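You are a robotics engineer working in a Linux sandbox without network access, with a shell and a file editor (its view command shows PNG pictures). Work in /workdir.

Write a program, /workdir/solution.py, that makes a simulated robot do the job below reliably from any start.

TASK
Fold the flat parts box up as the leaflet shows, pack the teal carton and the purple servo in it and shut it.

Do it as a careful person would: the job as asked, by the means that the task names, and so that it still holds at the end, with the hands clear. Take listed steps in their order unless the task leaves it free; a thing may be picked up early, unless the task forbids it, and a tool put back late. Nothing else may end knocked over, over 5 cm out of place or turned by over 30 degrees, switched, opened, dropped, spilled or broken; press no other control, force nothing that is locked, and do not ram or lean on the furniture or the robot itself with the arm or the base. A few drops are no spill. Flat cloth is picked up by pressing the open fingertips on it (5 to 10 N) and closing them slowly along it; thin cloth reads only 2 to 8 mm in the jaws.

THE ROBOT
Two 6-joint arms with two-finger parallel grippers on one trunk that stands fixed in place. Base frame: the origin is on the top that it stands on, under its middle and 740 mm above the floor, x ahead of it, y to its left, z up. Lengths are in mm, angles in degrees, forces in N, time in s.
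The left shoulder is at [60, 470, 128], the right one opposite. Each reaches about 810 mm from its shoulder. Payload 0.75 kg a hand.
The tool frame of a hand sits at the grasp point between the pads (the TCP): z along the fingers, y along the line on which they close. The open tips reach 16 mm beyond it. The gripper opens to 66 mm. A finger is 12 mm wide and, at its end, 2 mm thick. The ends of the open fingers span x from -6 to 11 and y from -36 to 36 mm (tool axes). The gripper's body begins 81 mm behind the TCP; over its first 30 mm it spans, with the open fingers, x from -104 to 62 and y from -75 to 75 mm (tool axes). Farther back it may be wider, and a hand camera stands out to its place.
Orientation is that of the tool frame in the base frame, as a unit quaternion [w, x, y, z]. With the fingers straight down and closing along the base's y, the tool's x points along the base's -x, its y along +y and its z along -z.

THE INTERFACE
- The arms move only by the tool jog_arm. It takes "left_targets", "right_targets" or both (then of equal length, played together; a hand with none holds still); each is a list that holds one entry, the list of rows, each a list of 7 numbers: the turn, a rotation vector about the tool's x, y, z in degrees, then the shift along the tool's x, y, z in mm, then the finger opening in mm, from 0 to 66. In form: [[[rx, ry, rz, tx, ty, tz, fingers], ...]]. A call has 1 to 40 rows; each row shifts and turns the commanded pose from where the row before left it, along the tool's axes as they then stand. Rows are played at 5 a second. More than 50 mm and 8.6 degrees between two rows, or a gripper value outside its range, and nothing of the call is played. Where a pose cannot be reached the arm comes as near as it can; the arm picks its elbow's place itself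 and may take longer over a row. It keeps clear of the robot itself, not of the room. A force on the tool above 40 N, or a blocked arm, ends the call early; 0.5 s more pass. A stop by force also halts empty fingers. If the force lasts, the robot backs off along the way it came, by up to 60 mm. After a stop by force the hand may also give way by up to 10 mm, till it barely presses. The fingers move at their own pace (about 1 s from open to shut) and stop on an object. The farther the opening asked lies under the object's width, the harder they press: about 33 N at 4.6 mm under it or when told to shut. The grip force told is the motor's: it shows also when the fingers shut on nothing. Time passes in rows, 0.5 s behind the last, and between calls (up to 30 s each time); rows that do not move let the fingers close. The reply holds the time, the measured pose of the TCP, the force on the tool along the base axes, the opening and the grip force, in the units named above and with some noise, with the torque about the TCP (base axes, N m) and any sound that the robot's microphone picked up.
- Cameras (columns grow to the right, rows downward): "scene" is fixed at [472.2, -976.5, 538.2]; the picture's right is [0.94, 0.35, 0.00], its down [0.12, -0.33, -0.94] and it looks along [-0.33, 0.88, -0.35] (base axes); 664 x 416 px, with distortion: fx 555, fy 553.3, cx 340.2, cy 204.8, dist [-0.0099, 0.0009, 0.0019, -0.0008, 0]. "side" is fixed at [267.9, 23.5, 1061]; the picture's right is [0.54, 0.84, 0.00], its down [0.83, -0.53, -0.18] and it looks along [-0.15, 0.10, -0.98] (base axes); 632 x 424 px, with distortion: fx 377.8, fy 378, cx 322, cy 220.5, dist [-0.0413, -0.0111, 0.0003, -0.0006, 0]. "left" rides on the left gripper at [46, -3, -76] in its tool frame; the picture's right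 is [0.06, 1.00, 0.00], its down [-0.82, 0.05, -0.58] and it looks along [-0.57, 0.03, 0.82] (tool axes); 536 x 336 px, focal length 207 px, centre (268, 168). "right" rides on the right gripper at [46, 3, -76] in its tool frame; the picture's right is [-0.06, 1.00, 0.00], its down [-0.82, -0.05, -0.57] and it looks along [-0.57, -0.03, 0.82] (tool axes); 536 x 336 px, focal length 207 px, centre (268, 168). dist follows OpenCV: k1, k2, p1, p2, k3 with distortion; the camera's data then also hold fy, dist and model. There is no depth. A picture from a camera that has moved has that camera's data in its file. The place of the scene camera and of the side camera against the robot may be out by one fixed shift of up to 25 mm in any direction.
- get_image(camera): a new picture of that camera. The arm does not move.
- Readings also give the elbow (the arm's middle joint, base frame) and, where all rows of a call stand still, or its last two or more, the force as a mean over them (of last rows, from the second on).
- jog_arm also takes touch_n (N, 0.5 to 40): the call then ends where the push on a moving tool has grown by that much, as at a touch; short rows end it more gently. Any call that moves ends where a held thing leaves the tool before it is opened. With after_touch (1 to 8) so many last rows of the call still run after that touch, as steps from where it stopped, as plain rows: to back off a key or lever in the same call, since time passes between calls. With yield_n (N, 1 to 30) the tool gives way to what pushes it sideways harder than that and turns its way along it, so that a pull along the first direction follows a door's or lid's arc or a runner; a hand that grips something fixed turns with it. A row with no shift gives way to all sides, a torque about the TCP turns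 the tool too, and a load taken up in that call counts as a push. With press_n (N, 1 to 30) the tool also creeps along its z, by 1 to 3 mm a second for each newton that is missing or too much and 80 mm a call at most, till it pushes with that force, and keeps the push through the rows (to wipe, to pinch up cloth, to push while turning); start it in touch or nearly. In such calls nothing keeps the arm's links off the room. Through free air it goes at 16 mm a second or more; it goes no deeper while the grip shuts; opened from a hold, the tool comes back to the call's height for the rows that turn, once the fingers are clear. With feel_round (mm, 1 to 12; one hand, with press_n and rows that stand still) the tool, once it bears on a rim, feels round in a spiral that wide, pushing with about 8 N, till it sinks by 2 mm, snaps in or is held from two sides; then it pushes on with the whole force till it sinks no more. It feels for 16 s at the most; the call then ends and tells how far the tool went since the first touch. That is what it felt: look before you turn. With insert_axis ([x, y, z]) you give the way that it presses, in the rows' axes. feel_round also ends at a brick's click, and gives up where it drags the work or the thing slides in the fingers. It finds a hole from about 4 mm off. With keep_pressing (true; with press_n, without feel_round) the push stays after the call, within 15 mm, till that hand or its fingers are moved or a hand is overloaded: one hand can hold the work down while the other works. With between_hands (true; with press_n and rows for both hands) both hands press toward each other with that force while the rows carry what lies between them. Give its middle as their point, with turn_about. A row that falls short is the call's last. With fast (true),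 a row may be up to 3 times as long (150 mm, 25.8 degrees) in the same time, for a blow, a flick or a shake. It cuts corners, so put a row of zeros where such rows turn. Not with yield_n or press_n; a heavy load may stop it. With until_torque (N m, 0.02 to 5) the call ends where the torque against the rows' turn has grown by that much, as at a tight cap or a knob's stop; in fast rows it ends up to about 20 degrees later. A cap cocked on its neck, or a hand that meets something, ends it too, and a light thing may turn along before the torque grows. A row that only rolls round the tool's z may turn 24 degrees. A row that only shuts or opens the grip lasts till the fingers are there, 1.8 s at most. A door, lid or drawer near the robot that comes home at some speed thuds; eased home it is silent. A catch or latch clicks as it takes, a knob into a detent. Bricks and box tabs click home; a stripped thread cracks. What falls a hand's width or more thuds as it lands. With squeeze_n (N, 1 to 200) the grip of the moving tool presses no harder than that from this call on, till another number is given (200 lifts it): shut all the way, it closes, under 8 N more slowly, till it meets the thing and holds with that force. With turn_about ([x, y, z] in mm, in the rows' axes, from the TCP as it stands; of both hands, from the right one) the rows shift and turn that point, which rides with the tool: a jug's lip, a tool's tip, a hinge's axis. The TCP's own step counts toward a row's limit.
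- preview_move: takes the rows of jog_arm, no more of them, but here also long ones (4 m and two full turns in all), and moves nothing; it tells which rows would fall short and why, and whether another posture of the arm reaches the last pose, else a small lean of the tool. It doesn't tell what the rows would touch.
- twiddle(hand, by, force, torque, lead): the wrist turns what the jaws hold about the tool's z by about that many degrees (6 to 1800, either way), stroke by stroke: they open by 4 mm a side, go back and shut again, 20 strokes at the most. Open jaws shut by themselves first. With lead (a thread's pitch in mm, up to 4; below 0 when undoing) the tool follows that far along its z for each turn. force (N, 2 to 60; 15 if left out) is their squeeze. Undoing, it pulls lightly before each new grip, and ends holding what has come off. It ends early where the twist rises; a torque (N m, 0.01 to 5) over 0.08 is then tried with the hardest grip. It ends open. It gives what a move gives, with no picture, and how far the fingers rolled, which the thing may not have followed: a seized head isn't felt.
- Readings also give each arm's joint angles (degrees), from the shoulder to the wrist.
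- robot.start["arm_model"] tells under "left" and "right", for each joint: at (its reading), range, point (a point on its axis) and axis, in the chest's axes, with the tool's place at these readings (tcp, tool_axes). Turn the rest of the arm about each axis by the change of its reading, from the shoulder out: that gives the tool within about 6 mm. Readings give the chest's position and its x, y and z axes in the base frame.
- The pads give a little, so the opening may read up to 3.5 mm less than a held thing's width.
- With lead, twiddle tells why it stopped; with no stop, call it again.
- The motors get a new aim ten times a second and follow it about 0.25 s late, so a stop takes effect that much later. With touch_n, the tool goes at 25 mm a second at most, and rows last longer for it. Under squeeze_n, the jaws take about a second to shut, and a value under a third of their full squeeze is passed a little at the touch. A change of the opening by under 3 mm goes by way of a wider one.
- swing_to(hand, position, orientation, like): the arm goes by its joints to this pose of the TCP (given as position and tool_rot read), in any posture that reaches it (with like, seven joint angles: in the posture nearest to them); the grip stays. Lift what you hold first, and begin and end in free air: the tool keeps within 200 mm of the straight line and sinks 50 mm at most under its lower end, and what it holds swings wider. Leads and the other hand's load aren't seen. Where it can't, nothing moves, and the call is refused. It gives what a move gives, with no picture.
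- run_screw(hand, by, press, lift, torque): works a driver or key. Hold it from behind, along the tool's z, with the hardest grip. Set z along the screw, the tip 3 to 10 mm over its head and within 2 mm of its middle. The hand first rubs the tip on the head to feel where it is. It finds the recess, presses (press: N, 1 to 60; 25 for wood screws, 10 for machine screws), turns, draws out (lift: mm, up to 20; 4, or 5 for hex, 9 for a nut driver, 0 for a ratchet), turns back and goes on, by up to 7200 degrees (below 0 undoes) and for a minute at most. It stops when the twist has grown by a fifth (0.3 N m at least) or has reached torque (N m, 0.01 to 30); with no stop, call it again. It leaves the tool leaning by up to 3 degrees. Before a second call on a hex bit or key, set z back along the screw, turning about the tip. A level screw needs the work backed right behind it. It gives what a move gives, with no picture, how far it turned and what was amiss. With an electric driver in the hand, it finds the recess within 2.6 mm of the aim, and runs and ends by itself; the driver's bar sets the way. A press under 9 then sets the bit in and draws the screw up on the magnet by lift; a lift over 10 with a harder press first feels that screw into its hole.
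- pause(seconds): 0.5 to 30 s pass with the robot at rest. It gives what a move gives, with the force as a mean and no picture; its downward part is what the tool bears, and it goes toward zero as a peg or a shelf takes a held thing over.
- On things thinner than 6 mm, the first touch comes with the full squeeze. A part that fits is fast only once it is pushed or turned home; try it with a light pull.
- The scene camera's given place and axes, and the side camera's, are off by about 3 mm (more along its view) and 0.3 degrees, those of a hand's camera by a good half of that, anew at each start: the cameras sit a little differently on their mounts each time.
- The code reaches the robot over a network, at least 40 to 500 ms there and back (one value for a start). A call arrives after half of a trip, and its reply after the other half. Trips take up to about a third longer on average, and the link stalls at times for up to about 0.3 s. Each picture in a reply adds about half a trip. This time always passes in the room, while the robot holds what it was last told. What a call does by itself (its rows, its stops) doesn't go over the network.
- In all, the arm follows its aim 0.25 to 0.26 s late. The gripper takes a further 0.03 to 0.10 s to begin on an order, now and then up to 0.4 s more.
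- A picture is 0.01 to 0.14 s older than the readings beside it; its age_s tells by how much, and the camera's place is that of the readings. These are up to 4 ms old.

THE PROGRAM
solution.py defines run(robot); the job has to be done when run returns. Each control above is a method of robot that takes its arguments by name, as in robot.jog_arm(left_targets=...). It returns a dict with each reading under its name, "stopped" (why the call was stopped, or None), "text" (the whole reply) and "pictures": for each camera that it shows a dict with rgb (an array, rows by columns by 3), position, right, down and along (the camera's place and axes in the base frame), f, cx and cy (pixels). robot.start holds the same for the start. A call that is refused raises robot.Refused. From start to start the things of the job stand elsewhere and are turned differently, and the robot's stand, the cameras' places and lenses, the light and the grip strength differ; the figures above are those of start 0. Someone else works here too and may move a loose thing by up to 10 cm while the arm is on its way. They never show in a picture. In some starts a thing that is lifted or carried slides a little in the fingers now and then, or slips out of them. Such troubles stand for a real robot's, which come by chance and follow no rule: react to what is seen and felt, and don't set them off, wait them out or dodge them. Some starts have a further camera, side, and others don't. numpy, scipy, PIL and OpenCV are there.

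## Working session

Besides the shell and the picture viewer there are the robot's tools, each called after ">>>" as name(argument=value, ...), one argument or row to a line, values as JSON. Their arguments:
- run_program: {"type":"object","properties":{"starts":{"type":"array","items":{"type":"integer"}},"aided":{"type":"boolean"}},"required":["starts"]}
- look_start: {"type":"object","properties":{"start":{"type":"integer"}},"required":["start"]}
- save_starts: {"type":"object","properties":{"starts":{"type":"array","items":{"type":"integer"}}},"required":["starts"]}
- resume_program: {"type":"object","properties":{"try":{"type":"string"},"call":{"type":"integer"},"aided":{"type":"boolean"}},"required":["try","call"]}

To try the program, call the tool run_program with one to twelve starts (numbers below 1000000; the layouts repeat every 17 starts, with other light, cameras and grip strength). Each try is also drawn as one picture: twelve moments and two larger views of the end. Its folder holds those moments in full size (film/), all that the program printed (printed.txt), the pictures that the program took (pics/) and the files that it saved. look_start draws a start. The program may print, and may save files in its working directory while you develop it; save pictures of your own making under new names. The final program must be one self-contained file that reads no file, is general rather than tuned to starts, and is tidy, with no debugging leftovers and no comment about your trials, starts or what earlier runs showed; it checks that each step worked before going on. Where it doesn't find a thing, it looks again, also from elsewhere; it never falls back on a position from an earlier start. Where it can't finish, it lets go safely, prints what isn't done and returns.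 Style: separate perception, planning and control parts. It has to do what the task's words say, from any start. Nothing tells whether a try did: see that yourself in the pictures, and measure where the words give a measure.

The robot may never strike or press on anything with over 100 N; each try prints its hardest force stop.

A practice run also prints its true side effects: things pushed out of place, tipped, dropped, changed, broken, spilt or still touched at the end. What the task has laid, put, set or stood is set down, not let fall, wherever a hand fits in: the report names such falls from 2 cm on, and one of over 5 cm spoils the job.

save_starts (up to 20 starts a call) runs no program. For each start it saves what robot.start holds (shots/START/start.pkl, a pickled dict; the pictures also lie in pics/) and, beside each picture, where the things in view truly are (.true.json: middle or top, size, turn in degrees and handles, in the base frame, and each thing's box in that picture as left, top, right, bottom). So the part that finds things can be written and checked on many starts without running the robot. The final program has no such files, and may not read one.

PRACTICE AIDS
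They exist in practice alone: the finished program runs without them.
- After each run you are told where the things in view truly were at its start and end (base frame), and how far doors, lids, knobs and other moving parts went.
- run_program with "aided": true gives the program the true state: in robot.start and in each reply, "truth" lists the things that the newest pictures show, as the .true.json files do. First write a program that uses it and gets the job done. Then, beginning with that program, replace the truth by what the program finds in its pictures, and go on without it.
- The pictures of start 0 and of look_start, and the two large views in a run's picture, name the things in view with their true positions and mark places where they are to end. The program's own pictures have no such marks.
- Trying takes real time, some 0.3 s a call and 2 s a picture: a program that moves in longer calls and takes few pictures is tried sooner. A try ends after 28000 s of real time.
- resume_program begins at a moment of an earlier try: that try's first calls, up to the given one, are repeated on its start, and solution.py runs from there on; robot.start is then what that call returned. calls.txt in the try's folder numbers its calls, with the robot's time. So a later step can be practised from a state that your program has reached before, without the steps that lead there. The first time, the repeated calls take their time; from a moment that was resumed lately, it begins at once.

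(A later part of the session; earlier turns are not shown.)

```bash
cd /workdir; for s in 53 50; do echo "#### $s"; sed -n '/== fold_front /,$p' runs/066_start$s/log.txt | sed 's/  */ /g' | cut -c1-170; done
```

```text
#### 53
== fold_front call 198 t308
 >raise_1555 t326 s-=78 s+=77 e--=85 e+-=83 front=0 top=-1 inner=-1 (-3 -147 54) F(2 -15 -1) g66 lean(1 -6) T(168 -195 2 -178 0)
 L35l 6/17 (167 -203 182) T(168 -195 -178) top=-1/0[7]
 followed 20
 >raise_1569 t343 s-=78 s+=77 e--=85 e+-=83 front=0 top=-1 inner=24 (-2 -32 101) F(3 -21 -4) g66 lean(1 -23) T(171 -201 2 -179 0)
 L36l 28/71 (170 -203 181) T(171 -201 -179) front=0/8[4] top=-1/8 inner=24/8
 L37l 59/129 (170 -204 181) T(171 -200 -179) front=0/2[19] top=-1/8 inner=24/8
 L38l 30/84 (170 -203 181) T(171 -200 -179) top=-1/8 inner=24/8
 L39l 18/49 (170 -203 181) T(171 -200 -179) top=-1/9 inner=24/10
 >raise_1555 t368 s-=78 s+=77 e--=85 e+-=83 front=11 top=6 inner=40 (-0 -138 55) F(3 -18 -3) g66 lean(1 -6) T(171 -200 2 -179 0)
 L40l 7/16 (171 -203 181) T(171 -200 -179) top=1/10[3] inner=25/10
 followed 28
 >raise_1569 t385 s-=78 s+=77 e--=87 e+-=87 front=81 top=11 inner=51 (-2 -31 104) F(4 -20 -0) g66 lean(1 -23) T(171 -200 2 -179 0)
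 L41l 33/71 (172 -200 180) T(171 -200 -179) front=40/42[4] top=1/8 inner=29/8
 L42l 62/130 (171 -201 180) T(171 -200 -179) front=40/44[29] top=1/8 inner=29/8
== advance call 240 t392
 slid (-11 76) rest (-2 -1) lead (-3 5 -5) (-1 -12 14)
 holds right 14 (-1 -6 18)
 L43l 55/118 (163 -129 180) T(162 -131 -179) front=36/44 top=1/8 inner=29/8
 L44l 44/88 (163 -130 180) T(162 -130 -179) s-=90/90 front=36/44 top=1/8 inner=28/8
== tuck_inner_wall call 256 t422
 L45l 60/123 (163 -130 180) T(162 -130 -179) s+=92/89 e+-=88/86 front=36/45 top=1/7 inner=28/4
 >roll_i1623 t441 s-=90 s+=92 e--=90 e+-=90 front=90 top=46 inner=62 (-1 -82 55) F(1 -11 6) g56 lean(1 -18) T(162 -130 1 -179 0)
 >roll_i1628 t443 s-=90 s+=91 e--=89 e+-=90 front=87 top=60 inner=87 (2 -81 30) F(1 3 7) g58 lean(1 -14) T(162 -130 1 -179 0)
 >roll_i1639 t446 s-=90 s+=91 e--=90 e+-=90 front=89 top=54 inner=108 (-2 -73 26) F(4 -22 6) g27 lean(1 -3) T(162 -130 1 -179 0)
 >roll_i1646 t449 s-=90 s+=91 e--=90 e+-=90 front=90 top=58 inner=122 (-2 -76 24) F(-3 13 11) g8 lean(1 -2) T(162 -130 2 -179 0)
 L46l LOST 17/138 (163 -130 180) T(162 -130 -179) front=52/90 top=33/90 inner=69/90
 L47l LOST 26/159 (163 -130 180) T(162 -130 -179) front=52/90 top=33/90 inner=69/90
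 L48l 36/156 (164 -132 180) T(162 -129 -179) e-+=86/91 front=52/109 top=33/90 inner=69/90
 L49l 27/136 (164 -132 180) T(162 -129 -179) e-+=86/91 front=52/109 top=33/92 inner=69/90
 >seat_t1668 t482 s-=90 s+=91 e--=95 e+-=93 front=49 top=37 inner=84 (-0 -75 63) F(-2 4 24) g66 lean(1 -10) T(162 -129 1 -179 0)
 L50l 27/126 (163 -130 179) T(162 -129 -179) e-+=86/90 front=46/109 top=33/93 inner=69/89
 >seat_t1668 t495 s-=91 s+=91 e--=95 e+-=95 front=46 top=38 inner=85 (22 -76 62) F(-2 3 25) g65 lean(1 -10) T(162 -129 1 -179 0)
 L51l LOST 22/149 (163 -130 179) T(162 -129 -179) e-+=86/90 front=44/109 top=33/93 inner=69/89
 L52l 32/157 (162 -129 180) T(162 -129 -179) front=44/106 top=33/95 inner=69/89
 L53l 30/169 (164 -126 179) T(162 -129 -179) front=44/106 top=33/96 inner=69/89
 >seat_t1668 t516 s-=91 s+=91 e--=94 e+-=94 front=40 top=38 inner=86 (-22 -76 58) F(-1 3 24) g66 lean(1 -10) T(162 -129 1 -179 0)
 L54l 13/29 (164 -127 179) T(165 -134 180) e+-=83/86 front=-0/60[6] top=40/21[0] inner=68/21
 L55l 11/45 (165 -128 179) T(165 -135 180) front=21/61 top=33/94[0] inner=68/94
 L56l LOST 2/44 (165 -128 179) T(165 -134 180) front=17/61 top=33/94[0] inner=68/94
 L57l 11/49 (164 -129 179) T(165 -134 180) front=14/66 top=30/94[0] inner=63/94
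 L58l 8/43 (165 -130 179) T(165 -133 180) front=14/66 top=30/94[1] inner=63/94
 >roll_i1623 t544 s-=91 s+=90 e--=85 e+-=83 front=15 top=40 inner=93 (-1 -83 54) F(3 -13 1) g55 lean(1 -17) T(165 -133 2 180 0)
 >roll_i1628 t545 s-=91 s+=90 e--=85 e+-=83 front=8 top=44 inner=100 (-0 -83 41) F(3 -13 1) g58 lean(1 -13) T(165 -133 2 180 0)
 >roll_i1639 t548 s-=91 s+=90 e--=91 e+-=91 front=20 top=51 inner=115 (-1 -71 26) F(4 -18 5) g26 lean(1 -3) T(165 -133 1 180 0)
 >roll_i1646 t551 s-=91 s+=89 e--=85 e+-=83 front=19 top=33 inner=69 (-0 -79 27) F(-4 18 6) g0 lean(1 -2) T(165 -133 1 180 0)
 L59l 54/139 (165 -129 179) T(165 -132 180) s+=89/90 front=18/90 top=32/90 inner=68/90
 >seat_t1668 t570 s-=91 s+=92 e--=85 e+-=82 front=0 top=32 inner=68 (-0 -80 53) F(-2 4 24) g65 lean(1 -10) T(165 -132 1 180 0)
 L60l 48/140 (165 -129 179) T(165 -132 180) e--=81/88 e+-=78/86 front=12/90 top=32/90 inner=68/90
 >seat_t1668 t581 s-=90 s+=92 e--=81 e+-=78 front=0 top=32 inner=68 (21 -77 63) F(-2 2 23) g66 lean(1 -9) T(165 -132 1 180 0)
 L61l 50/154 (165 -129 179) T(165 -132 180) e--=81/88 e+-=75/86 front=12/90 top=32/90 inner=68/90
 >seat_t1668 t592 s-=92 s+=89 e--=82 e+-=75 front=0 top=32 inner=68 (-20 -78 60) F(0 1 25) g66 lean(2 -9) T(165 -132 1 180 0)
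 L62l 19/43 (165 -125 179) T(163 -113 -180) e--=82/88 e+-=81/86 front=-0/81[2] top=30/94[0] inner=132/94
 !383 stopped in row 7 (left hand): the force on the tool passed i
 holds right 14 (-4 -8 17)
#385 hover1015 F (-1 -128 22) lag(0 0 0) F(0 -1 -0) g66 q(73 16 114 24 22 52) 
 L63l 7/34 (165 -125 179) T(163 -112 -180) e--=82/88 e+-=81/86 front=12/81[2] top=30/50[0] inner=74/50
 L64l 8/30 (165 -123 179) T(163 -112 -180) e--=82/88 e+-=81/86 front=12/82[7] top=30/94[1] inner=74/94
 L65l 21/51 (165 -123 179) T(163 -112 -180) e--=84/88 e+-=84/86 front=-0/84 top=42/88[2] inner=140/88
 >roll_i1623 t618 s-=91 s+=89 e--=84 e+-=83 front=12 top=38 inner=103 (-0 -83 54) F(2 -11 1) g56 lean(1 -18) T(163 -112 2 -180 0)
 >roll_i1628 t621 s-=91 s+=89 e--=84 e+-=84 front=5 top=45 inner=122 (0 -79 32) F(0 1 7) g58 lean(0 -15) T(163 -112 2 -180 0)
 >roll_i1639 t624 s-=91 s+=89 e--=87 e+-=87 front=14 top=44 inner=121 (-1 -72 23) F(2 -9 1) g26 lean(0 -4) T(163 -112 2 -180 0)
 >roll_i1646 t627 s-=91 s+=89 e--=85 e+-=83 front=14 top=33 inner=78 (1 -81 19) F(-3 15 -1) g0 lean(-0 -1) T(163 -112 2 -180 0)
 L66l 59/155 (163 -117 180) T(163 -112 -180) front=12/90 top=27/90 inner=66/90
 >seat_t1668 t646 s-=92 s+=92 e--=86 e+-=83 front=1 top=27 inner=66 (0 -78 52) F(-1 2 22) g64 lean(1 -10) T(163 -112 2 -180 0)
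 L67l 55/156 (164 -118 180) T(163 -112 -180) e--=82/88 e+-=78/86 front=11/90 top=27/90 inner=66/90
 >seat_t1668 t658 s-=91 s+=92 e--=82 e+-=80 front=0 top=27 inner=66 (20 -75 62) F(-1 3 24) g66 lean(1 -10) T(163 -112 2 -180 0)
 L68l 51/165 (163 -118 180) T(163 -112 -180) e--=82/88 e+-=75/86 front=11/90 top=27/90 inner=66/90
 >seat_t1668 t669 s-=92 s+=89 e--=84 e+-=75 front=2 top=27 inner=66 (-22 -74 62) F(0 -2 23) g66 lean(1 -10) T(163 -112 1 -180 0)
UNFINISHED the tabs of the inner wall are not home
 peek scene ('(163 -112 2 -180)', 0) e++=85 e-+=86 inner=66 e--=84 front=11 top=27 e+-=75 s+=89 s-=91
#### 50
== fold_front call 201 t335
 >raise_1555 t354 s-=79 s+=74 e--=90 e+-=85 front=9 top=18 inner=14 (-5 -153 50) F(4 -22 1) g66 lean(0 -6) T(173 -191 1 179 0)
 L32l 9/19 (166 -201 179) T(173 -191 179) top=4/0[5]
 followed 16
 >raise_1569 t372 s-=79 s+=74 e--=104 e+-=99 front=93 top=11 inner=5 (-5 -37 105) F(5 -33 1) g64 lean(1 -23) T(176 -194 3 178 1)
 L33l 28/61 (167 -202 178) T(176 -194 178) front=48/44[13] inner=1/8
== advance call 220 t375
 slid (-7 77) rest (1 -2) lead (-9 -5 -1) (7 9 8)
 holds right 14 (-2 -7 19)
 L34l 48/107 (162 -123 178) T(167 -115 178) front=45/44 inner=1/8
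 L35l 42/85 (159 -122 178) T(166 -114 178) s-=92/93 inner=1/8
== tuck_inner_wall call 238 t408
 L36l 55/114 (161 -122 177) T(166 -114 178) s+=88/87
 >roll_i1623 t427 s-=92 s+=87 e--=91 e+-=95 front=90 top=69 inner=16 (-1 -81 59) F(4 -15 6) g56 lean(1 -18) T(167 -114 1 178 0)
 >roll_i1628 t430 s-=91 s+=89 e--=90 e+-=90 front=88 top=94 inner=32 (-1 -78 37) F(-1 4 7) g58 lean(1 -15) T(167 -114 1 178 0)
 >roll_i1639 t434 s-=91 s+=90 e--=90 e+-=90 front=89 top=97 inner=64 (-0 -75 25) F(6 -24 6) g26 lean(0 -4) T(167 -114 1 178 0)
 >roll_i1646 t445 s-=91 s+=90 e--=90 e+-=90 front=89 top=73 inner=100 (-0 -79 33) F(-2 3 -6) g12 lean(0 -1) T(167 -110 5 178 3)
 L37l LOST 21/147 (161 -122 177) T(167 -110 178) front=51/90 top=56/90 inner=58/90
 L38l 39/164 (158 -114 177) T(167 -110 178) front=51/77 top=56/90 inner=58/90
 L39l LOST 25/157 (158 -114 177) T(167 -110 178) front=51/77 top=56/90 inner=58/90
 >seat_t1668 t474 s-=91 s+=90 e--=92 e+-=93 front=51 top=58 inner=62 (-1 -74 65) F(-2 1 24) g66 lean(1 -10) T(167 -110 1 178 0)
 L40l LOST 22/143 (158 -114 177) T(167 -110 178) front=48/77 top=56/90 inner=58/90
 L41l 36/197 (155 -91 177) T(167 -110 178) front=48/69 top=56/93 inner=58/93
 L42l LOST 32/188 (155 -91 177) T(167 -110 178) front=48/69 top=56/93 inner=58/93
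 >seat_t1668 t496 s-=91 s+=89 e--=91 e+-=86 front=44 top=79 inner=39 (22 -77 54) F(-2 -1 23) g66 lean(1 -10) T(167 -110 1 178 0)
 L43l 34/181 (157 -87 179) T(167 -110 178) front=40/69 top=56/93 inner=51/93
 >seat_t1668 t509 s-=91 s+=88 e--=91 e+-=89 front=-0 top=92 inner=85 (-18 -83 9) F(-2 1 12) g66 lean(1 -9) T(167 -110 2 178 0)
 L44l 13/64 (177 -69 182) T(167 -110 178) front=11/64[1] top=56/52[4] inner=60/52
 L45l LOST 6/54 (177 -69 182) T(167 -110 178) front=16/64[1] inner=57/52
 L46l 21/59 (178 -146 176) T(167 -110 178) s-=91/97 front=16/64[1] inner=57/52
 L47l 10/29 (180 -125 178) T(167 -110 178) s-=91/96 front=16/81[1] inner=57/52
 >roll_i1623 t537 s-=91 s+=88 e--=91 e+-=85 front=-0 top=59 inner=73 (-2 -82 57) F(3 -10 2) g55 lean(1 -19) T(167 -109 2 178 0)
 >roll_i1628 t541 s-=91 s+=88 e--=91 e+-=85 front=-0 top=50 inner=106 (1 -74 37) F(-4 19 13) g55 lean(1 -18) T(165 -105 2 179 0)
 !329 stopped in row 2 (left hand): the force on the tool passed i
 holds right 14 (-3 -9 19)
#331 roll_inner_wall1638 F (-9 -88 20) lag(1 -3 -2) F(-2 3 -1) g26 q(75 36 74 4 66 77) 
 >roll_i1639 t548 s-=91 s+=87 e--=91 e+-=85 front=1 top=54 inner=64 (-9 -88 20) F(-2 3 -1) g26 lean(1 -3) T(171 -111 2 177 0)
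 !334 stopped in row 3 (left hand): the force on the tool passed i
 holds right 14 (-3 -5 16)
#336 roll_inner_wall1641 F (-10 -92 24) lag(0 -0 -0) F(-3 7 2) g16 q(75 37 71 4 71 78) 
 >roll_i1646 t555 s-=91 s+=87 e--=91 e+-=85 front=12 top=51 inner=58 (-12 -90 23) F(-0 -14 8) g0 lean(0 -1) T(173 -113 1 176 0)
 L48l 56/139 (178 -120 176) T(176 -115 176) front=12/90 top=44/90 inner=49/90
 >seat_t1668 t575 s-=92 s+=92 e--=90 e+-=84 front=1 top=44 inner=49 (-0 -77 51) F(-4 2 24) g66 lean(1 -11) T(176 -114 1 176 0)
 L49l 57/146 (178 -120 176) T(176 -114 176) e+-=76/86 front=12/90 top=44/90 inner=49/90
 >seat_t1668 t588 s-=92 s+=74 e--=90 e+-=25 front=-0 top=44 inner=49 (28 -85 6) F(-3 -3 25) g66 lean(0 -10) T(176 -114 1 176 0)
 L50l 44/151 (177 -120 176) T(176 -113 176) s+=73/86 e+-=51/86 front=12/90 top=44/90 inner=49/90
 >seat_t1668 t601 s-=92 s+=73 e--=91 e+-=51 front=12 top=44 inner=49 (-22 -74 58) F(-1 1 23) g66 lean(1 -11) T(176 -113 1 176 0)
 L51l 21/45 (180 -96 178) T(173 -92 177) s+=74/86 e+-=83/86 front=-0/88[4] top=49/94[2] inner=117/94
 L52l 9/46 (181 -96 177) T(173 -91 177) s+=74/86 e+-=68/86 front=11/88[4] top=49/26[0] inner=66/26
 L53l 21/57 (178 -97 175) T(173 -91 177) s+=74/86 e+-=68/86 front=12/89 top=49/12[0] inner=64/12
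 >roll_i1623 t633 s-=92 s+=76 e--=90 e+-=78 front=12 top=59 inner=73 (-0 -83 55) F(4 -13 -1) g55 lean(-0 -19) T(173 -92 2 177 0)
 >roll_i1628 t637 s-=92 s+=76 e--=90 e+-=86 front=6 top=70 inner=87 (-0 -78 34) F(-2 2 7) g58 lean(0 -15) T(173 -92 2 177 0)
 >roll_i1639 t641 s-=92 s+=76 e--=93 e+-=92 front=15 top=76 inner=92 (-2 -73 22) F(5 -14 1) g26 lean(0 -3) T(173 -92 2 177 0)
 >roll_i1646 t645 s-=92 s+=76 e--=91 e+-=72 front=16 top=55 inner=67 (0 -79 22) F(-5 15 -1) g0 lean(-0 -1) T(173 -92 2 177 0)
 L54l 58/161 (173 -96 176) T(173 -92 177) s+=76/86 e+-=69/86 front=12/90 top=47/90 inner=58/90
 >seat_t1668 t666 s-=92 s+=76 e--=91 e+-=31 front=-0 top=44 inner=55 (18 -81 5) F(0 -1 24) g66 lean(0 -10) T(173 -92 2 177 0)
 L55l 51/159 (173 -97 177) T(173 -92 177) e--=88/92 s+=76/86 e+-=51/86 front=12/90 top=44/90 inner=55/90
 >seat_t1668 t680 s-=92 s+=74 e--=88 e+-=23 front=-0 top=44 inner=53 (27 -84 5) F(-2 -3 22) g66 lean(0 -10) T(173 -92 2 177 0)
 L56l 51/168 (173 -97 177) T(173 -92 177) s+=73/86 e+-=47/86 front=12/90 top=44/90 inner=53/90
 >seat_t1668 t694 s-=92 s+=73 e--=89 e+-=47 front=12 top=44 inner=53 (-21 -75 57) F(-0 -1 25) g65 lean(1 -10) T(173 -92 1 177 0)
UNFINISHED the tabs of the inner wall are not home
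 peek scene ('(173 -92 2 177)', 0) e++=85 inner=53 e-+=88 e--=89 front=12 top=44 e+-=47 s+=73 s-=92
```

```bash
cd /workdir; c(){ sed 's/  */ /g; s/ [es][-+][-+]*=[-0-9]*\(\/[-0-9]*\)\?//g' | cut -c1-150; }; echo 44; sed -n '/== fold_front /,$p' runs/066_start44/log.txt | c; echo 47;  sed -n '/== fold_front /,$p' runs/066_start47/log.txt | c | head -22; echo 38;  sed -n '/== fold_front /,$p' runs/066_start38/log.txt | c | head -40
```

```text
44
== fold_front call 183 t346
 L30l 35/85 (173 -207 184) T(179 -212 -177)
 L31l 21/50 (173 -207 184) T(179 -212 -177)
 >raise_1555 t370 front=14 top=10 inner=9 (-4 -151 50) F(1 -18 -1) g66 lean(0 -7) T(180 -219 1 -177 0)
 L32l 8/16 (175 -213 183) T(180 -219 -177) top=0/0[7]
 followed 16
 !199 stopped in row 8 (right hand): the force on the tool passed 
 holds right 14 (-4 -5 18)
#201 raise_front_wall1566 F (-4 -164 12) lag(-0 0 -0) F(-0 4 0) g66 q(76 29 90 5 40 74) 
#202 raise_front_wall1568 F (-0 -34 103) lag(0 0 0) F(-0 -6 2) g66 q(79 61 13 2 83 80) left hand out of reach, approached as far as the arm can: row 3
 >raise_1569 t392 front=0 top=0 inner=0 (-0 -34 103) F(-0 -6 2) g66 lean(0 -24) T(181 -226 2 -178 0)
 L33l 27/59 (175 -217 183) T(181 -226 -178) front=0/7[7] top=0/8 inner=0/8
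 slid (-13 17) rest (-1 -1) lead (-5 4 -4) (0 -11 15)
 !208 stopped in row 4 (right hand): the force on the tool passed 
#208 keep_pressing873 N (3 47 3) lag(0 0 0) F(4 5 2) g40 q(62 -8 144 5 43 61) stopped in row 4 (right hand): the force on the tool passed its limit 
 holds right 10.5 (-0 -0 -1)
 L34l 28/80 (167 -204 182) T(174 -213 -178) front=0/7 top=0/8 inner=0/8
 L35l 12/50 (167 -203 182) T(175 -213 -178) front=0/6 top=0/7 inner=0/8
 >raise_1555 t422 front=0 top=-0 inner=0 (0 -144 53) F(2 -16 -1) g66 lean(0 -7) T(175 -215 2 -178 0)
 L36l 7/16 (168 -205 181) T(175 -215 -178) front=0/5 top=-0/6[3] inner=0/6
 followed 22
 >raise_1569 t441 front=0 top=-0 inner=-0 (-1 -32 102) F(3 -21 -4) g66 lean(-0 -24) T(176 -220 2 -179 0)
 L37l 24/52 (169 -207 181) T(176 -220 -179) front=0/7[8] top=-0/8 inner=-0/8
 L38l 28/75 (169 -209 181) T(177 -220 -179) front=0/7 top=-0/8 inner=-0/8
 L39l 13/50 (169 -209 181) T(177 -220 -179) front=0/6 top=-0/8 inner=-0/9
 >raise_1555 t464 front=0 top=-0 inner=-0 (1 -143 55) F(2 -16 -2) g66 lean(-0 -7) T(177 -221 1 -179 0)
 L40l 7/16 (170 -209 181) T(177 -221 -179) front=0/6 top=-0/6[3] inner=-0/6
 followed 23
 !246 stopped in row 19 (left hand): the force on the tool passed 
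 holds right 10.5 (-2 -4 17)
#248 raise_front_wall1568 F (-8 -57 96) lag(2 0 -1) F(-3 15 3) g61 q(77 47 41 5 70 76) 
 >raise_1569 t488 front=0 top=0 inner=0 (-8 -57 96) F(-3 15 3) g61 lean(-0 -22) T(179 -229 2 180 0)
 L41l 25/55 (173 -215 180) T(179 -229 180) front=0/-0[7] top=0/8 inner=0/8
 L42l 30/77 (173 -215 180) T(179 -229 180) top=0/9 inner=0/8
 L43l 16/51 (173 -217 180) T(179 -229 180) top=0/8 inner=0/7
 >raise_1555 t511 front=12 top=14 inner=14 (-4 -152 58) F(3 -23 0) g66 lean(0 -7) T(180 -230 2 179 0)
 L44l 7/22 (174 -213 179) T(180 -230 179) top=0/0[-3]
 followed 15
 >raise_1569 t532 front=0 top=-0 inner=0 (-2 -32 105) F(5 -19 -2) g66 lean(0 -25) T(182 -234 1 178 0)
 L45l 26/55 (175 -219 178) T(182 -234 178) front=0/-0[8] top=-0/8 inner=0/8
UNFINISHED the front wall does not rise
 peek scene ('(182 -234 2 178)', 0)
47
== fold_front call 267 t448
 >raise_1555 t467 front=5 top=29 inner=17 (-2 -147 58) F(3 -17 -1) g66 lean(0 -11) T(193 -201 1 -176 0)
 L43l 11/23 (180 -206 184) T(193 -201 -176) top=10/0[4] inner=4/0
 followed 21
 >raise_1569 t484 front=89 top=19 inner=9 (-7 -38 116) F(3 -21 -4) g66 lean(1 -28) T(193 -201 2 -176 1)
 L44l 32/71 (180 -206 184) T(193 -201 -176) front=46/44[17]
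== advance call 286 t487
 slid (-20 81) rest (2 -1) lead (-11 -7 -1) (5 9 8)
 holds right 14 (-5 -9 20)
 L45l 57/114 (161 -124 184) T(173 -120 -177) front=41/44
 L46l 48/95 (159 -124 184) T(173 -118 -177)
== tuck_inner_wall call 305 t522
 L47l 51/122 (159 -128 183) T(173 -118 -177) top=11/1
 >roll_i1623 t542 front=90 top=70 inner=19 (-2 -79 57) F(1 -13 4) g56 lean(1 -24) T(174 -118 1 -177 0)
 >roll_i1628 t546 front=90 top=97 inner=25 (1 -76 30) F(-0 3 7) g58 lean(1 -20) T(174 -118 2 -177 0)
 !327 stopped in row 2 (left hand): the force on the tool passed i
 !328 stopped in row 3 (left hand): the held thing left the tool; 
#328 press_anew884 N (-4 46 4) lag(0 0 0) F(1 1 3) g40 q(66 5 127 7 46 59) stopped in row 3 (left hand): the held thing left the tool; the comman
 !329 stopped in row 2 (left hand): the held thing left the tool; 
#329 keep_pressing873 N (-4 47 4) lag(0 0 0) F(2 2 2) g40 q(66 5 127 7 46 59) stopped in row 2 (left hand): the held thing left the tool; the comman
 !330 stopped in row 1 (left hand): the held thing left the tool; 
#330 keep_pressing873 N (-5 47 4) lag(0 0 0) F(0 1 1) g40 q(66 5 127 7 46 59) stopped in row 1 (left hand): the held thing left the tool; the comman
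38
== fold_front call 223 t360
 L42l 35/92 (170 -214 176) T(179 -202 176)
 L43l 18/49 (170 -213 176) T(179 -202 176)
 >raise_1555 t379 front=0 top=1 inner=-2 (-0 -147 53) F(4 -12 -1) g66 lean(0 -8) T(180 -203 2 176 0)
 L44l 7/22 (172 -209 176) T(180 -203 176) top=1/0[-4]
 followed 22
 >raise_1569 t399 front=0 top=4 inner=16 (-4 -30 104) F(6 -21 -4) g66 lean(1 -25) T(183 -212 2 173 0)
 L45l 32/80 (173 -216 174) T(183 -211 173) front=-0/13[9] top=4/8 inner=16/8
 L46l 32/94 (173 -217 174) T(183 -211 173) front=-0/13 inner=16/8
 L47l 13/50 (173 -215 174) T(183 -211 173) front=-0/12 top=4/10
 >raise_1569 t424 front=85 top=13 inner=30 (-2 -31 107) F(7 -22 -2) g66 lean(0 -25) T(183 -211 2 173 0)
 L48l 36/79 (174 -218 174) T(183 -210 173) front=43/44[5] top=6/8 inner=18/8
== advance call 256 t427
 slid (-14 93) rest (-3 -2) lead (-4 4 -5) (-2 -13 10)
 holds right 14 (-1 -6 19)
 L49l 48/106 (169 -130 173) T(175 -128 173) front=39/44 inner=18/8
 L50l 39/122 (166 -135 176) T(174 -126 174) front=39/45 inner=18/8
== tuck_inner_wall call 273 t460
 L51l 64/137 (171 -132 175) T(174 -126 174) front=39/44 inner=17/5
 >roll_i1623 t478 front=90 top=60 inner=38 (-1 -82 54) F(4 -13 4) g56 lean(1 -20) T(174 -126 1 174 0)
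 >roll_i1628 t481 front=88 top=89 inner=43 (2 -77 34) F(-1 1 8) g58 lean(1 -16) T(174 -126 1 174 0)
 >roll_i1639 t485 front=89 top=97 inner=59 (1 -71 24) F(5 -14 5) g26 lean(0 -6) T(174 -125 1 174 0)
 >roll_i1646 t495 front=89 top=80 inner=88 (6 -78 32) F(-2 13 -10) g16 lean(-0 -3) T(172 -119 4 175 2)
 L52l LOST 23/143 (171 -132 175) T(173 -120 175) front=51/90 top=56/90 inner=55/90
 L53l 33/155 (161 -110 176) T(173 -120 175) front=51/79 top=56/90 inner=55/90
 L54l 29/160 (164 -109 175) T(173 -120 175) front=51/79 top=56/90 inner=55/90
 >seat_t1668 t525 front=48 top=75 inner=44 (0 -76 58) F(1 -2 23) g66 lean(1 -11) T(173 -121 1 175 0)
 L55l LOST 25/176 (164 -109 175) T(173 -121 175) front=43/79 top=55/90 inner=51/90
 L56l 44/151 (163 -140 175) T(173 -121 175) front=43/79 top=55/90 inner=51/90
 L57l 29/147 (163 -140 175) T(173 -121 175) front=43/79 top=55/90 inner=51/90
 >seat_t1668 t548 front=42 top=59 inner=64 (21 -73 65) F(-1 3 21) g66 lean(1 -11) T(173 -121 1 175 0)
 L58l 29/149 (163 -140 175) T(173 -121 175) front=41/80 top=55/90 inner=55/90
 >seat_t1668 t560 front=41 top=60 inner=63 (-23 -73 64) F(-1 2 22) g66 lean(1 -11) T(173 -121 1 175 0)
 !341 stopped in row 17 (left hand): the force on the tool passed 
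 holds right 14 (-2 -7 16)
#343 hover1015 F (-3 -92 66) lag(-0 -0 0) F(2 -5 2) g66 q(73 18 102 20 29 51) 
 !344 stopped in row 7 (left hand): the force on the tool passed i
 holds right 14 (-1 -5 16)
#346 hover1015 F (-4 -89 63) lag(-0 -0 0) F(2 -5 0) g66 q(73 19 101 21 30 49) 
 SNAG the left hand could not get to its place
```

```bash
cd /workdir; c(){ sed 's/  */ /g' | cut -c1-160; }; echo 46; sed -n '/== fold_front_ears/,$p' runs/066_start46/log.txt | c; echo 56;  sed -n '/== fold_front_ears/,$p' runs/066_start56/log.txt | c | head -64
```

```text
46
== fold_front_ears call 178 t292
 L27r 33/74 (159 -158 170) T(155 -145 170) e++=83/88
 holds right 14 (-2 -0 17)
 slid (-9 -50) rest (0 -2) lead (-1 -7 -2) (3 10 4)
 holds right 14 (-4 -7 21)
 L28l 49/102 (153 -193 170) T(149 -180 170) e++=83/88
 >fold_e1503 t327 s-=75 e--=158 (-53 -31 17) F(8 -17 -0) g36 lean(8 -21) T(148 -178 2 171 0)
 L29l 42/108 (151 -191 171) T(148 -178 171) s-=77/82 e--=88/92[3] e++=83/87
 L30l 47/109 (151 -191 171) T(148 -178 171) s-=77/82 e--=88/92[7] e++=83/87
 slid (-1 -17) rest (-0 -1) lead (-1 -6 -2) (1 8 10)
 holds right 14 (-5 -9 19)
 L31l 62/141 (148 -201 171) T(148 -188 171) s-=78/82 e++=83/87
#207 fold_ear1497 F (83 -119 53) lag(0 0 0) F(0 1 4) g66 q(86 23 93 4 42 -13) left hand out of reach, approached as far as the arm can: row 4 (row 4: the arm wo
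#208 fold_ear1499 F (83 -119 52) lag(0 0 0) F(-0 1 5) g66 q(86 23 93 4 42 -13) left hand out of reach, approached as far as the arm can: row 1 (row 1: the arm w
 SNAG the left hand was held up on its way
 slid (2 -11) rest (-1 1) lead (-1 -5 -3) (3 8 2)
 holds right 14 (-2 -7 16)
 L32l 68/151 (150 -207 171) T(150 -195 171) e++=83/87
#215 fold_ear1497 F (84 -117 48) lag(0 0 0) F(-1 1 7) g66 q(86 25 91 5 42 -14) left hand out of reach, approached as far as the arm can: row 4 (row 4: the arm w
#216 fold_ear1499 F (84 -117 47) lag(0 0 0) F(-1 1 4) g66 q(86 25 91 5 42 -14) left hand out of reach, approached as far as the arm can: row 1 (row 1: the arm w
 SNAG the left hand was held up on its way
 slid (4 -9) rest (-3 0) lead (-0 -5 -3) (3 8 -1)
 holds right 14 (-3 -6 18)
#223 fold_ear1497 F (84 -117 43) lag(0 0 0) F(-1 2 5) g66 q(86 26 90 5 42 -14) left hand out of reach, approached as far as the arm can: row 4 (row 4: the arm w
#224 fold_ear1499 F (84 -118 42) lag(0 0 0) F(-0 2 4) g66 q(86 26 90 5 42 -14) left hand out of reach, approached as far as the arm can: row 1 (row 1: the arm w
 SNAG the left hand was held up on its way
 slid (6 -10) rest (-3 0) lead (0 -5 -3) (2 8 -1)
 holds right 14 (-2 -7 23)
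#233 fold_ear1499 F (84 -116 25) lag(0 0 0) F(-0 -1 7) g66 q(86 28 90 6 40 -15) left hand out of reach, approached as far as the arm can: row 1 (row 1: the arm 
#234 fold_ear1502 F (84 -116 25) lag(0 0 0) F(-1 -1 8) g66 q(86 28 90 6 40 -15) left hand out of reach, approached as far as the arm can: row 1 (row 1: the arm 
 >fold_e1503 t378 s+=72 e+-=-5 (84 -116 25) F(-1 -1 8) g66 lean(4 -22) T(158 -200 1 172 0)
 L35l 49/122 (178 -217 164) T(176 -206 164) s+=81/80 e+-=7/7[3]
 L36l 53/115 (178 -217 164) T(176 -206 164) e+-=7/7[7]
UNFINISHED a front ear is not turned in
 peek scene ('(176 -206 2 164)', 0) e-+=85 e++=83 e+-=7 s-=78 s+=81 e--=88
56
== fold_front_ears call 146 t245
 L26l 40/79 (170 163 5) T(162 153 5) s-=87/83 e--=-32/-36 s+=77/81
 holds left 14 (0 1 17)
 slid (-17 45) rest (0 -2) lead (-1 3 -3) (4 -9 7)
 holds left 14 (-2 3 20)
 L27r 50/114 (160 198 4) T(150 186 6) e--~-36
 >fold_e1503 t277 s+=77 e+-=152 (49 -34 15) F(-7 -18 -0) g35 lean(-8 -22) T(150 186 2 6 0)
 L28r 45/105 (159 197 4) T(150 186 6) e--=-33/-36 e+-=84/88[5]
 slid (-5 11) rest (1 -3) lead (-1 -3 -5) (-2 13 33)
 !171 stopped in row 4 (left hand): the force on the tool passed i
#171 keep_pressing873 N (-4 60 2) lag(0 0 0) F(-1 2 5) g40 q(68 -10 146 -0 46 73) stopped in row 4 (left hand): the force on the tool passed its limit a
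 !173 stopped in row 4 (left hand): the force on the tool passed i
#173 keep_pressing873 N (-4 59 2) lag(0 0 0) F(1 -2 4) g44 q(68 -10 146 -0 46 72) stopped in row 4 (left hand): the force on the tool passed its limit a
 holds left 7.875 (1 -2 4)
#176 fold_ear1497 F (-106 -104 54) lag(0 0 0) F(2 14 -1) g66 q(90 28 82 2 51 -7) right hand out of reach, approached as far as the arm can: row 2 (row 2: the ar
#177 fold_ear1499 F (-106 -103 54) lag(0 0 0) F(0 10 1) g66 q(90 28 82 2 50 -7) right hand out of reach, approached as far as the arm can: row 1 (row 1: the arm
 SNAG the right hand was held up on its way
#181 fold_ear1497 F (-103 -98 59) lag(0 0 0) F(0 3 5) g66 q(89 27 84 2 47 -9) right hand out of reach, approached as far as the arm can: row 3 (row 3: the arm w
#182 fold_ear1499 F (-103 -98 59) lag(0 0 0) F(-0 2 5) g66 q(89 27 84 2 46 -9) right hand out of reach, approached as far as the arm can: row 1 (row 1: the arm 
 SNAG the right hand was held up on its way
 slid (6 12) rest (-2 2) lead (0 7 -2) (1 -10 4)
 holds left 7.875 (-3 3 18)
#192 fold_ear1502 F (-96 -112 8) lag(0 0 0) F(1 22 -4) g66 q(88 32 86 0 42 -7) right hand out of reach, approached as far as the arm can: row 4 (row 4: the arm 
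 >fold_e1503 t310 s-=87 e--=-33 (-96 -112 8) F(1 22 -4) g66 lean(-2 -21) T(155 204 2 6 0)
 !194 stopped in row 9 (right hand): the held thing left the tool;
 holds left 7.875 (-1 5 23)
#196 fold_ear1504 F (-39 -75 22) lag(-1 1 -0) F(-4 -16 -1) g36 q(81 40 68 8 53 -38) 
 L32r 16/38 (165 220 7) T(162 218 7) s-=90/86 e--=66/68[1]
 L33r 40/84 (166 221 7) T(162 218 7) e--=37/37[3]
 L34r 38/79 (166 221 7) T(162 217 7) e--=37/37[4]
 >fold_e1503 t334 s-=77 e--=154 (-57 -29 16) F(-6 -24 -1) g36 lean(8 -22) T(162 217 2 7 0)
 L36r 43/94 (165 219 8) T(162 217 7) s-=78/80 e--=86/90[3]
 L37r 45/95 (165 219 8) T(162 217 7) e--=86/90[8]
== fold_front call 212 t339
 >raise_1555 t359 s-=78 s+=77 e--=86 e+-=83 front=0 top=-0 inner=-0 (1 -144 53) F(-6 -18 -1) g66 lean(0 -7) T(163 219 2 8 0)
 L40r 9/21 (166 215 8) T(163 218 8) top=-0/0[-1]
 followed 25
 >raise_1569 t380 s-=78 s+=77 e--=86 e+-=83 front=0 top=-0 inner=-0 (1 -33 102) F(-8 -22 -4) g66 lean(0 -24) T(164 219 2 9 0)
 L41r 28/63 (167 219 9) T(164 219 9) front=0/4[13] top=-0/8 inner=-0/8
 >raise_1555 t400 s-=78 s+=77 e--=86 e+-=83 front=-0 top=-0 inner=-0 (-1 -145 55) F(-7 -18 -2) g66 lean(-0 -7) T(165 222 2 10 0)
 L44r 9/16 (168 220 9) T(165 221 10) top=-0/0[8]
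 followed 23
#249 raise_front_wall1568 F (3 -35 106) lag(0 0 0) F(-1 -3 3) g66 q(77 59 18 8 81 67) right hand out of reach, approached as far as the arm can: row 21 (row 21:
 >raise_1569 t420 s-=79 s+=77 e--=86 e+-=83 front=0 top=1 inner=1 (3 -35 106) F(-1 -3 3) g66 lean(0 -25) T(168 228 2 13 0)
 L45r 26/59 (172 224 12) T(168 228 13) front=0/7[14] top=1/8 inner=1/8
 slid (-10 -24) rest (-1 -2) lead (2 6 -3) (2 -8 -3)
 holds left 7.875 (-1 5 16)
 L46r 32/82 (164 202 12) T(160 205 13) front=-0/6 top=1/7 inner=1/7
 L47r 20/49 (164 202 12) T(160 205 13) front=-0/5
 >raise_1555 t446 s-=79 s+=77 e--=85 e+-=83 front=11 top=12 inner=12 (7 -155 50) F(-6 -15 -3) g66 lean(0 -6) T(160 206 2 14 0)
 L48r 9/22 (166 198 12) T(160 206 14) front=-0/5 top=0/34[-2] inner=0/34
 followed 14
 >raise_1569 t465 s-=79 s+=77 e--=85 e+-=83 front=0 top=0 inner=0 (9 -39 102) F(-11 -29 1) g64 lean(0 -23) T(162 208 1 15 0)
 L49r 31/66 (167 203 14) T(162 208 15) front=0/4[11] top=0/8 inner=0/8
 >raise_1555 t486 s-=79 s+=77 e--=85 e+-=83 front=10 top=13 inner=13 (10 -155 50) F(-5 -13 -1) g66 lean(0 -5) T(163 210 1 16 0)
 L52r 12/23 (168 205 15) T(163 209 16) top=0/0[5]
 followed 15
#294 raise_front_wall1568 F (7 -36 104) lag(0 0 0) F(-4 -8 1) g66 q(75 61 14 10 85 60) right hand out of reach, approached as far as the arm can: row 21 (row 21
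 >raise_1569 t503 s-=79 s+=77 e--=90 e+-=90 front=90 top=4 inner=4 (7 -36 104) F(-4 -8 1) g66 lean(0 -23) T(161 221 2 17 0)
 L53r 30/63 (167 213 16) T(161 220 17) front=44/43[8] top=1/8 inner=1/8
== advance call 297 t506
 slid (-7 -88) rest (0 1) lead (-3 7 -2) (5 -10 9)
 holds left 7.875 (-1 7 10)
 L54r 49/93 (160 126 16) T(155 139 18) front=40/43 top=0/8 inner=1/8
```

```bash
cd /workdir; for s in 38 44 46 47 50 53 56 57; do echo -n "$s: "; sed -n '/== fold_sides/,/== fold_back/p' runs/066_start$s/log.txt | awk '/picked/{printf "p%s ",$2; f=1; next} f&&/ L[0-9]/{match($0,/s[-+]=[-0-9]+\/[-0-9]+/); printf "[%s] ", substr($0,RSTART,RLENGTH); f=0; next} /swung/{printf "SW%s ",$2} /slid/{printf "slid "} /squared/{printf "sq "} /stopped in/&&/!/{printf "STOP "} /SNAG/{printf "SNAG "}'; echo; done; sed -n '/== fold_sides/,/== fold_back/p' runs/066_start47/log.txt | sed 's/  */ /g' | cut -c1-140 | head -60
```

```text
38: slid p28 [s-=11/10] SW(48 p21 [s+=5/4] p28 [s+=14/11] SW(53 
44: slid p24 [s-=5/7] STOP SW(42 p19 [] p31 [s+=14/13] SW(52 
46: slid slid sq p24 [s-=6/6] p30 [s-=20/12] SW(50 slid sq slid sq p26 [s+=7/9] SW(45 
47: slid slid sq p0 p0 p16 [s-=3/0] slid sq p28 [s-=17/11] SW(43 p0 [] slid p7 p17 p29 [s+=12/11] SW(54 
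50: slid p23 [s-=5/5] p28 [s-=17/10] SW(45 p12 [] p12 [] p29 [s+=11/11] SW(52 
53: slid slid sq p28 [s-=9/10] SW(49 p22 [s+=5/5] p28 [s+=14/11] SW(47 
56: slid slid sq slid sq p30 [s-=11/12] SW(48 p28 [s+=10/10] SW(49 
57: slid slid sq slid sq slid sq slid slid slid sq slid STOP sq slid sq p25 [s-=7/7] SW(49 slid sq slid sq slid sq p30 [s-=82/93] SW(47 
== fold_sides call 5 t17
 slid (51 39) rest (1 -3) lead (6 0 -5) (-8 -11 14)
 holds left 7 (0 -2 9)
 holds left 7 (0 -3 11)
 slid (28 -7) rest (-0 -1) lead (1 1 -4) (-3 -4 11)
 squared (150 -186 176) T(172 -189 175)
 holds left 25 (1 -1 25)
 picked 0
 picked 0
 picked 16
 L10r 24/59 (148 -191 171) T(166 -198 173) s-=3/0
 holds left 7 (-1 2 14)
 slid (28 -7) rest (-2 -2) lead (3 -4 -4) (-6 -1 4)
 squared (157 -187 176) T(174 -191 177)
 holds left 25 (1 0 27)
 picked 28
 L14r 21/57 (154 -188 173) T(168 -198 175) s-=17/11
 L15r 24/65 (154 -188 172) T(166 -199 173) tilt1 s-=52/50[7]
 swung (43 148) (0 -10 36)
 >fold_s1459 t174 s-=162 s+=0 e--=-79 e+-=1 front=0 top=-0 inner=-0 (-44 -31 30) F(-2 10 36) g24 lean(-24 18) T(166 -200 1 173 0)
 !113 stopped (right hand): the force on the tool passed its limit
 L16r 24/66 (152 -192 172) T(166 -200 173) s-=97/97[3] e--=-45/-25 e-+=-45/-25
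 L17r 22/47 (152 -193 172) T(166 -200 173) s-=97/96[8] e--=-45/-25 e-+=-45/-25
 L18r 37/80 (151 -193 172) T(166 -200 173) e--=-45/-46[6] e-+=-45/-43[2]
 L19r 25/79 (155 -208 174) T(166 -200 173) e-+=-45/-43[2]
 picked 0
 L20r 25/60 (178 -205 176) T(191 -198 177) e-+=-45/-43[2]
 L21r 57/143 (171 -194 178) T(191 -198 177) e-+=-45/-46[7]
 slid (-29 5) rest (2 -2) lead (-1 -7 -3) (3 8 12)
 holds left 7 (0 -0 12)
 holds left 25 (-0 6 27)
 picked 7
 picked 17
 picked 29
 L26r 29/67 (171 -204 184) T(188 -203 -175) s+=12/11
 L27r 23/55 (172 -209 183) T(188 -203 -175) s+=61/61[8]
 swung (54 150) (-6 -3 19)
 >fold_s1459 t321 s-=96 s+=148 e--=-45 e+-=-32 front=0 top=-0 inner=-0 (34 -26 34) F(6 3 19) g26 lean(28 18) T(188 -203 2 -175 0)
 L28r 27/65 (169 -204 184) T(188 -203 -175) s+=90/90[9] e+-=-22/-25 e++=-22/-25
 L29r 41/90 (169 -204 184) T(188 -203 -175) e+-=-22/-22[6] e++=-22/-22[1]
== fold_back_ears call 211 t340
```

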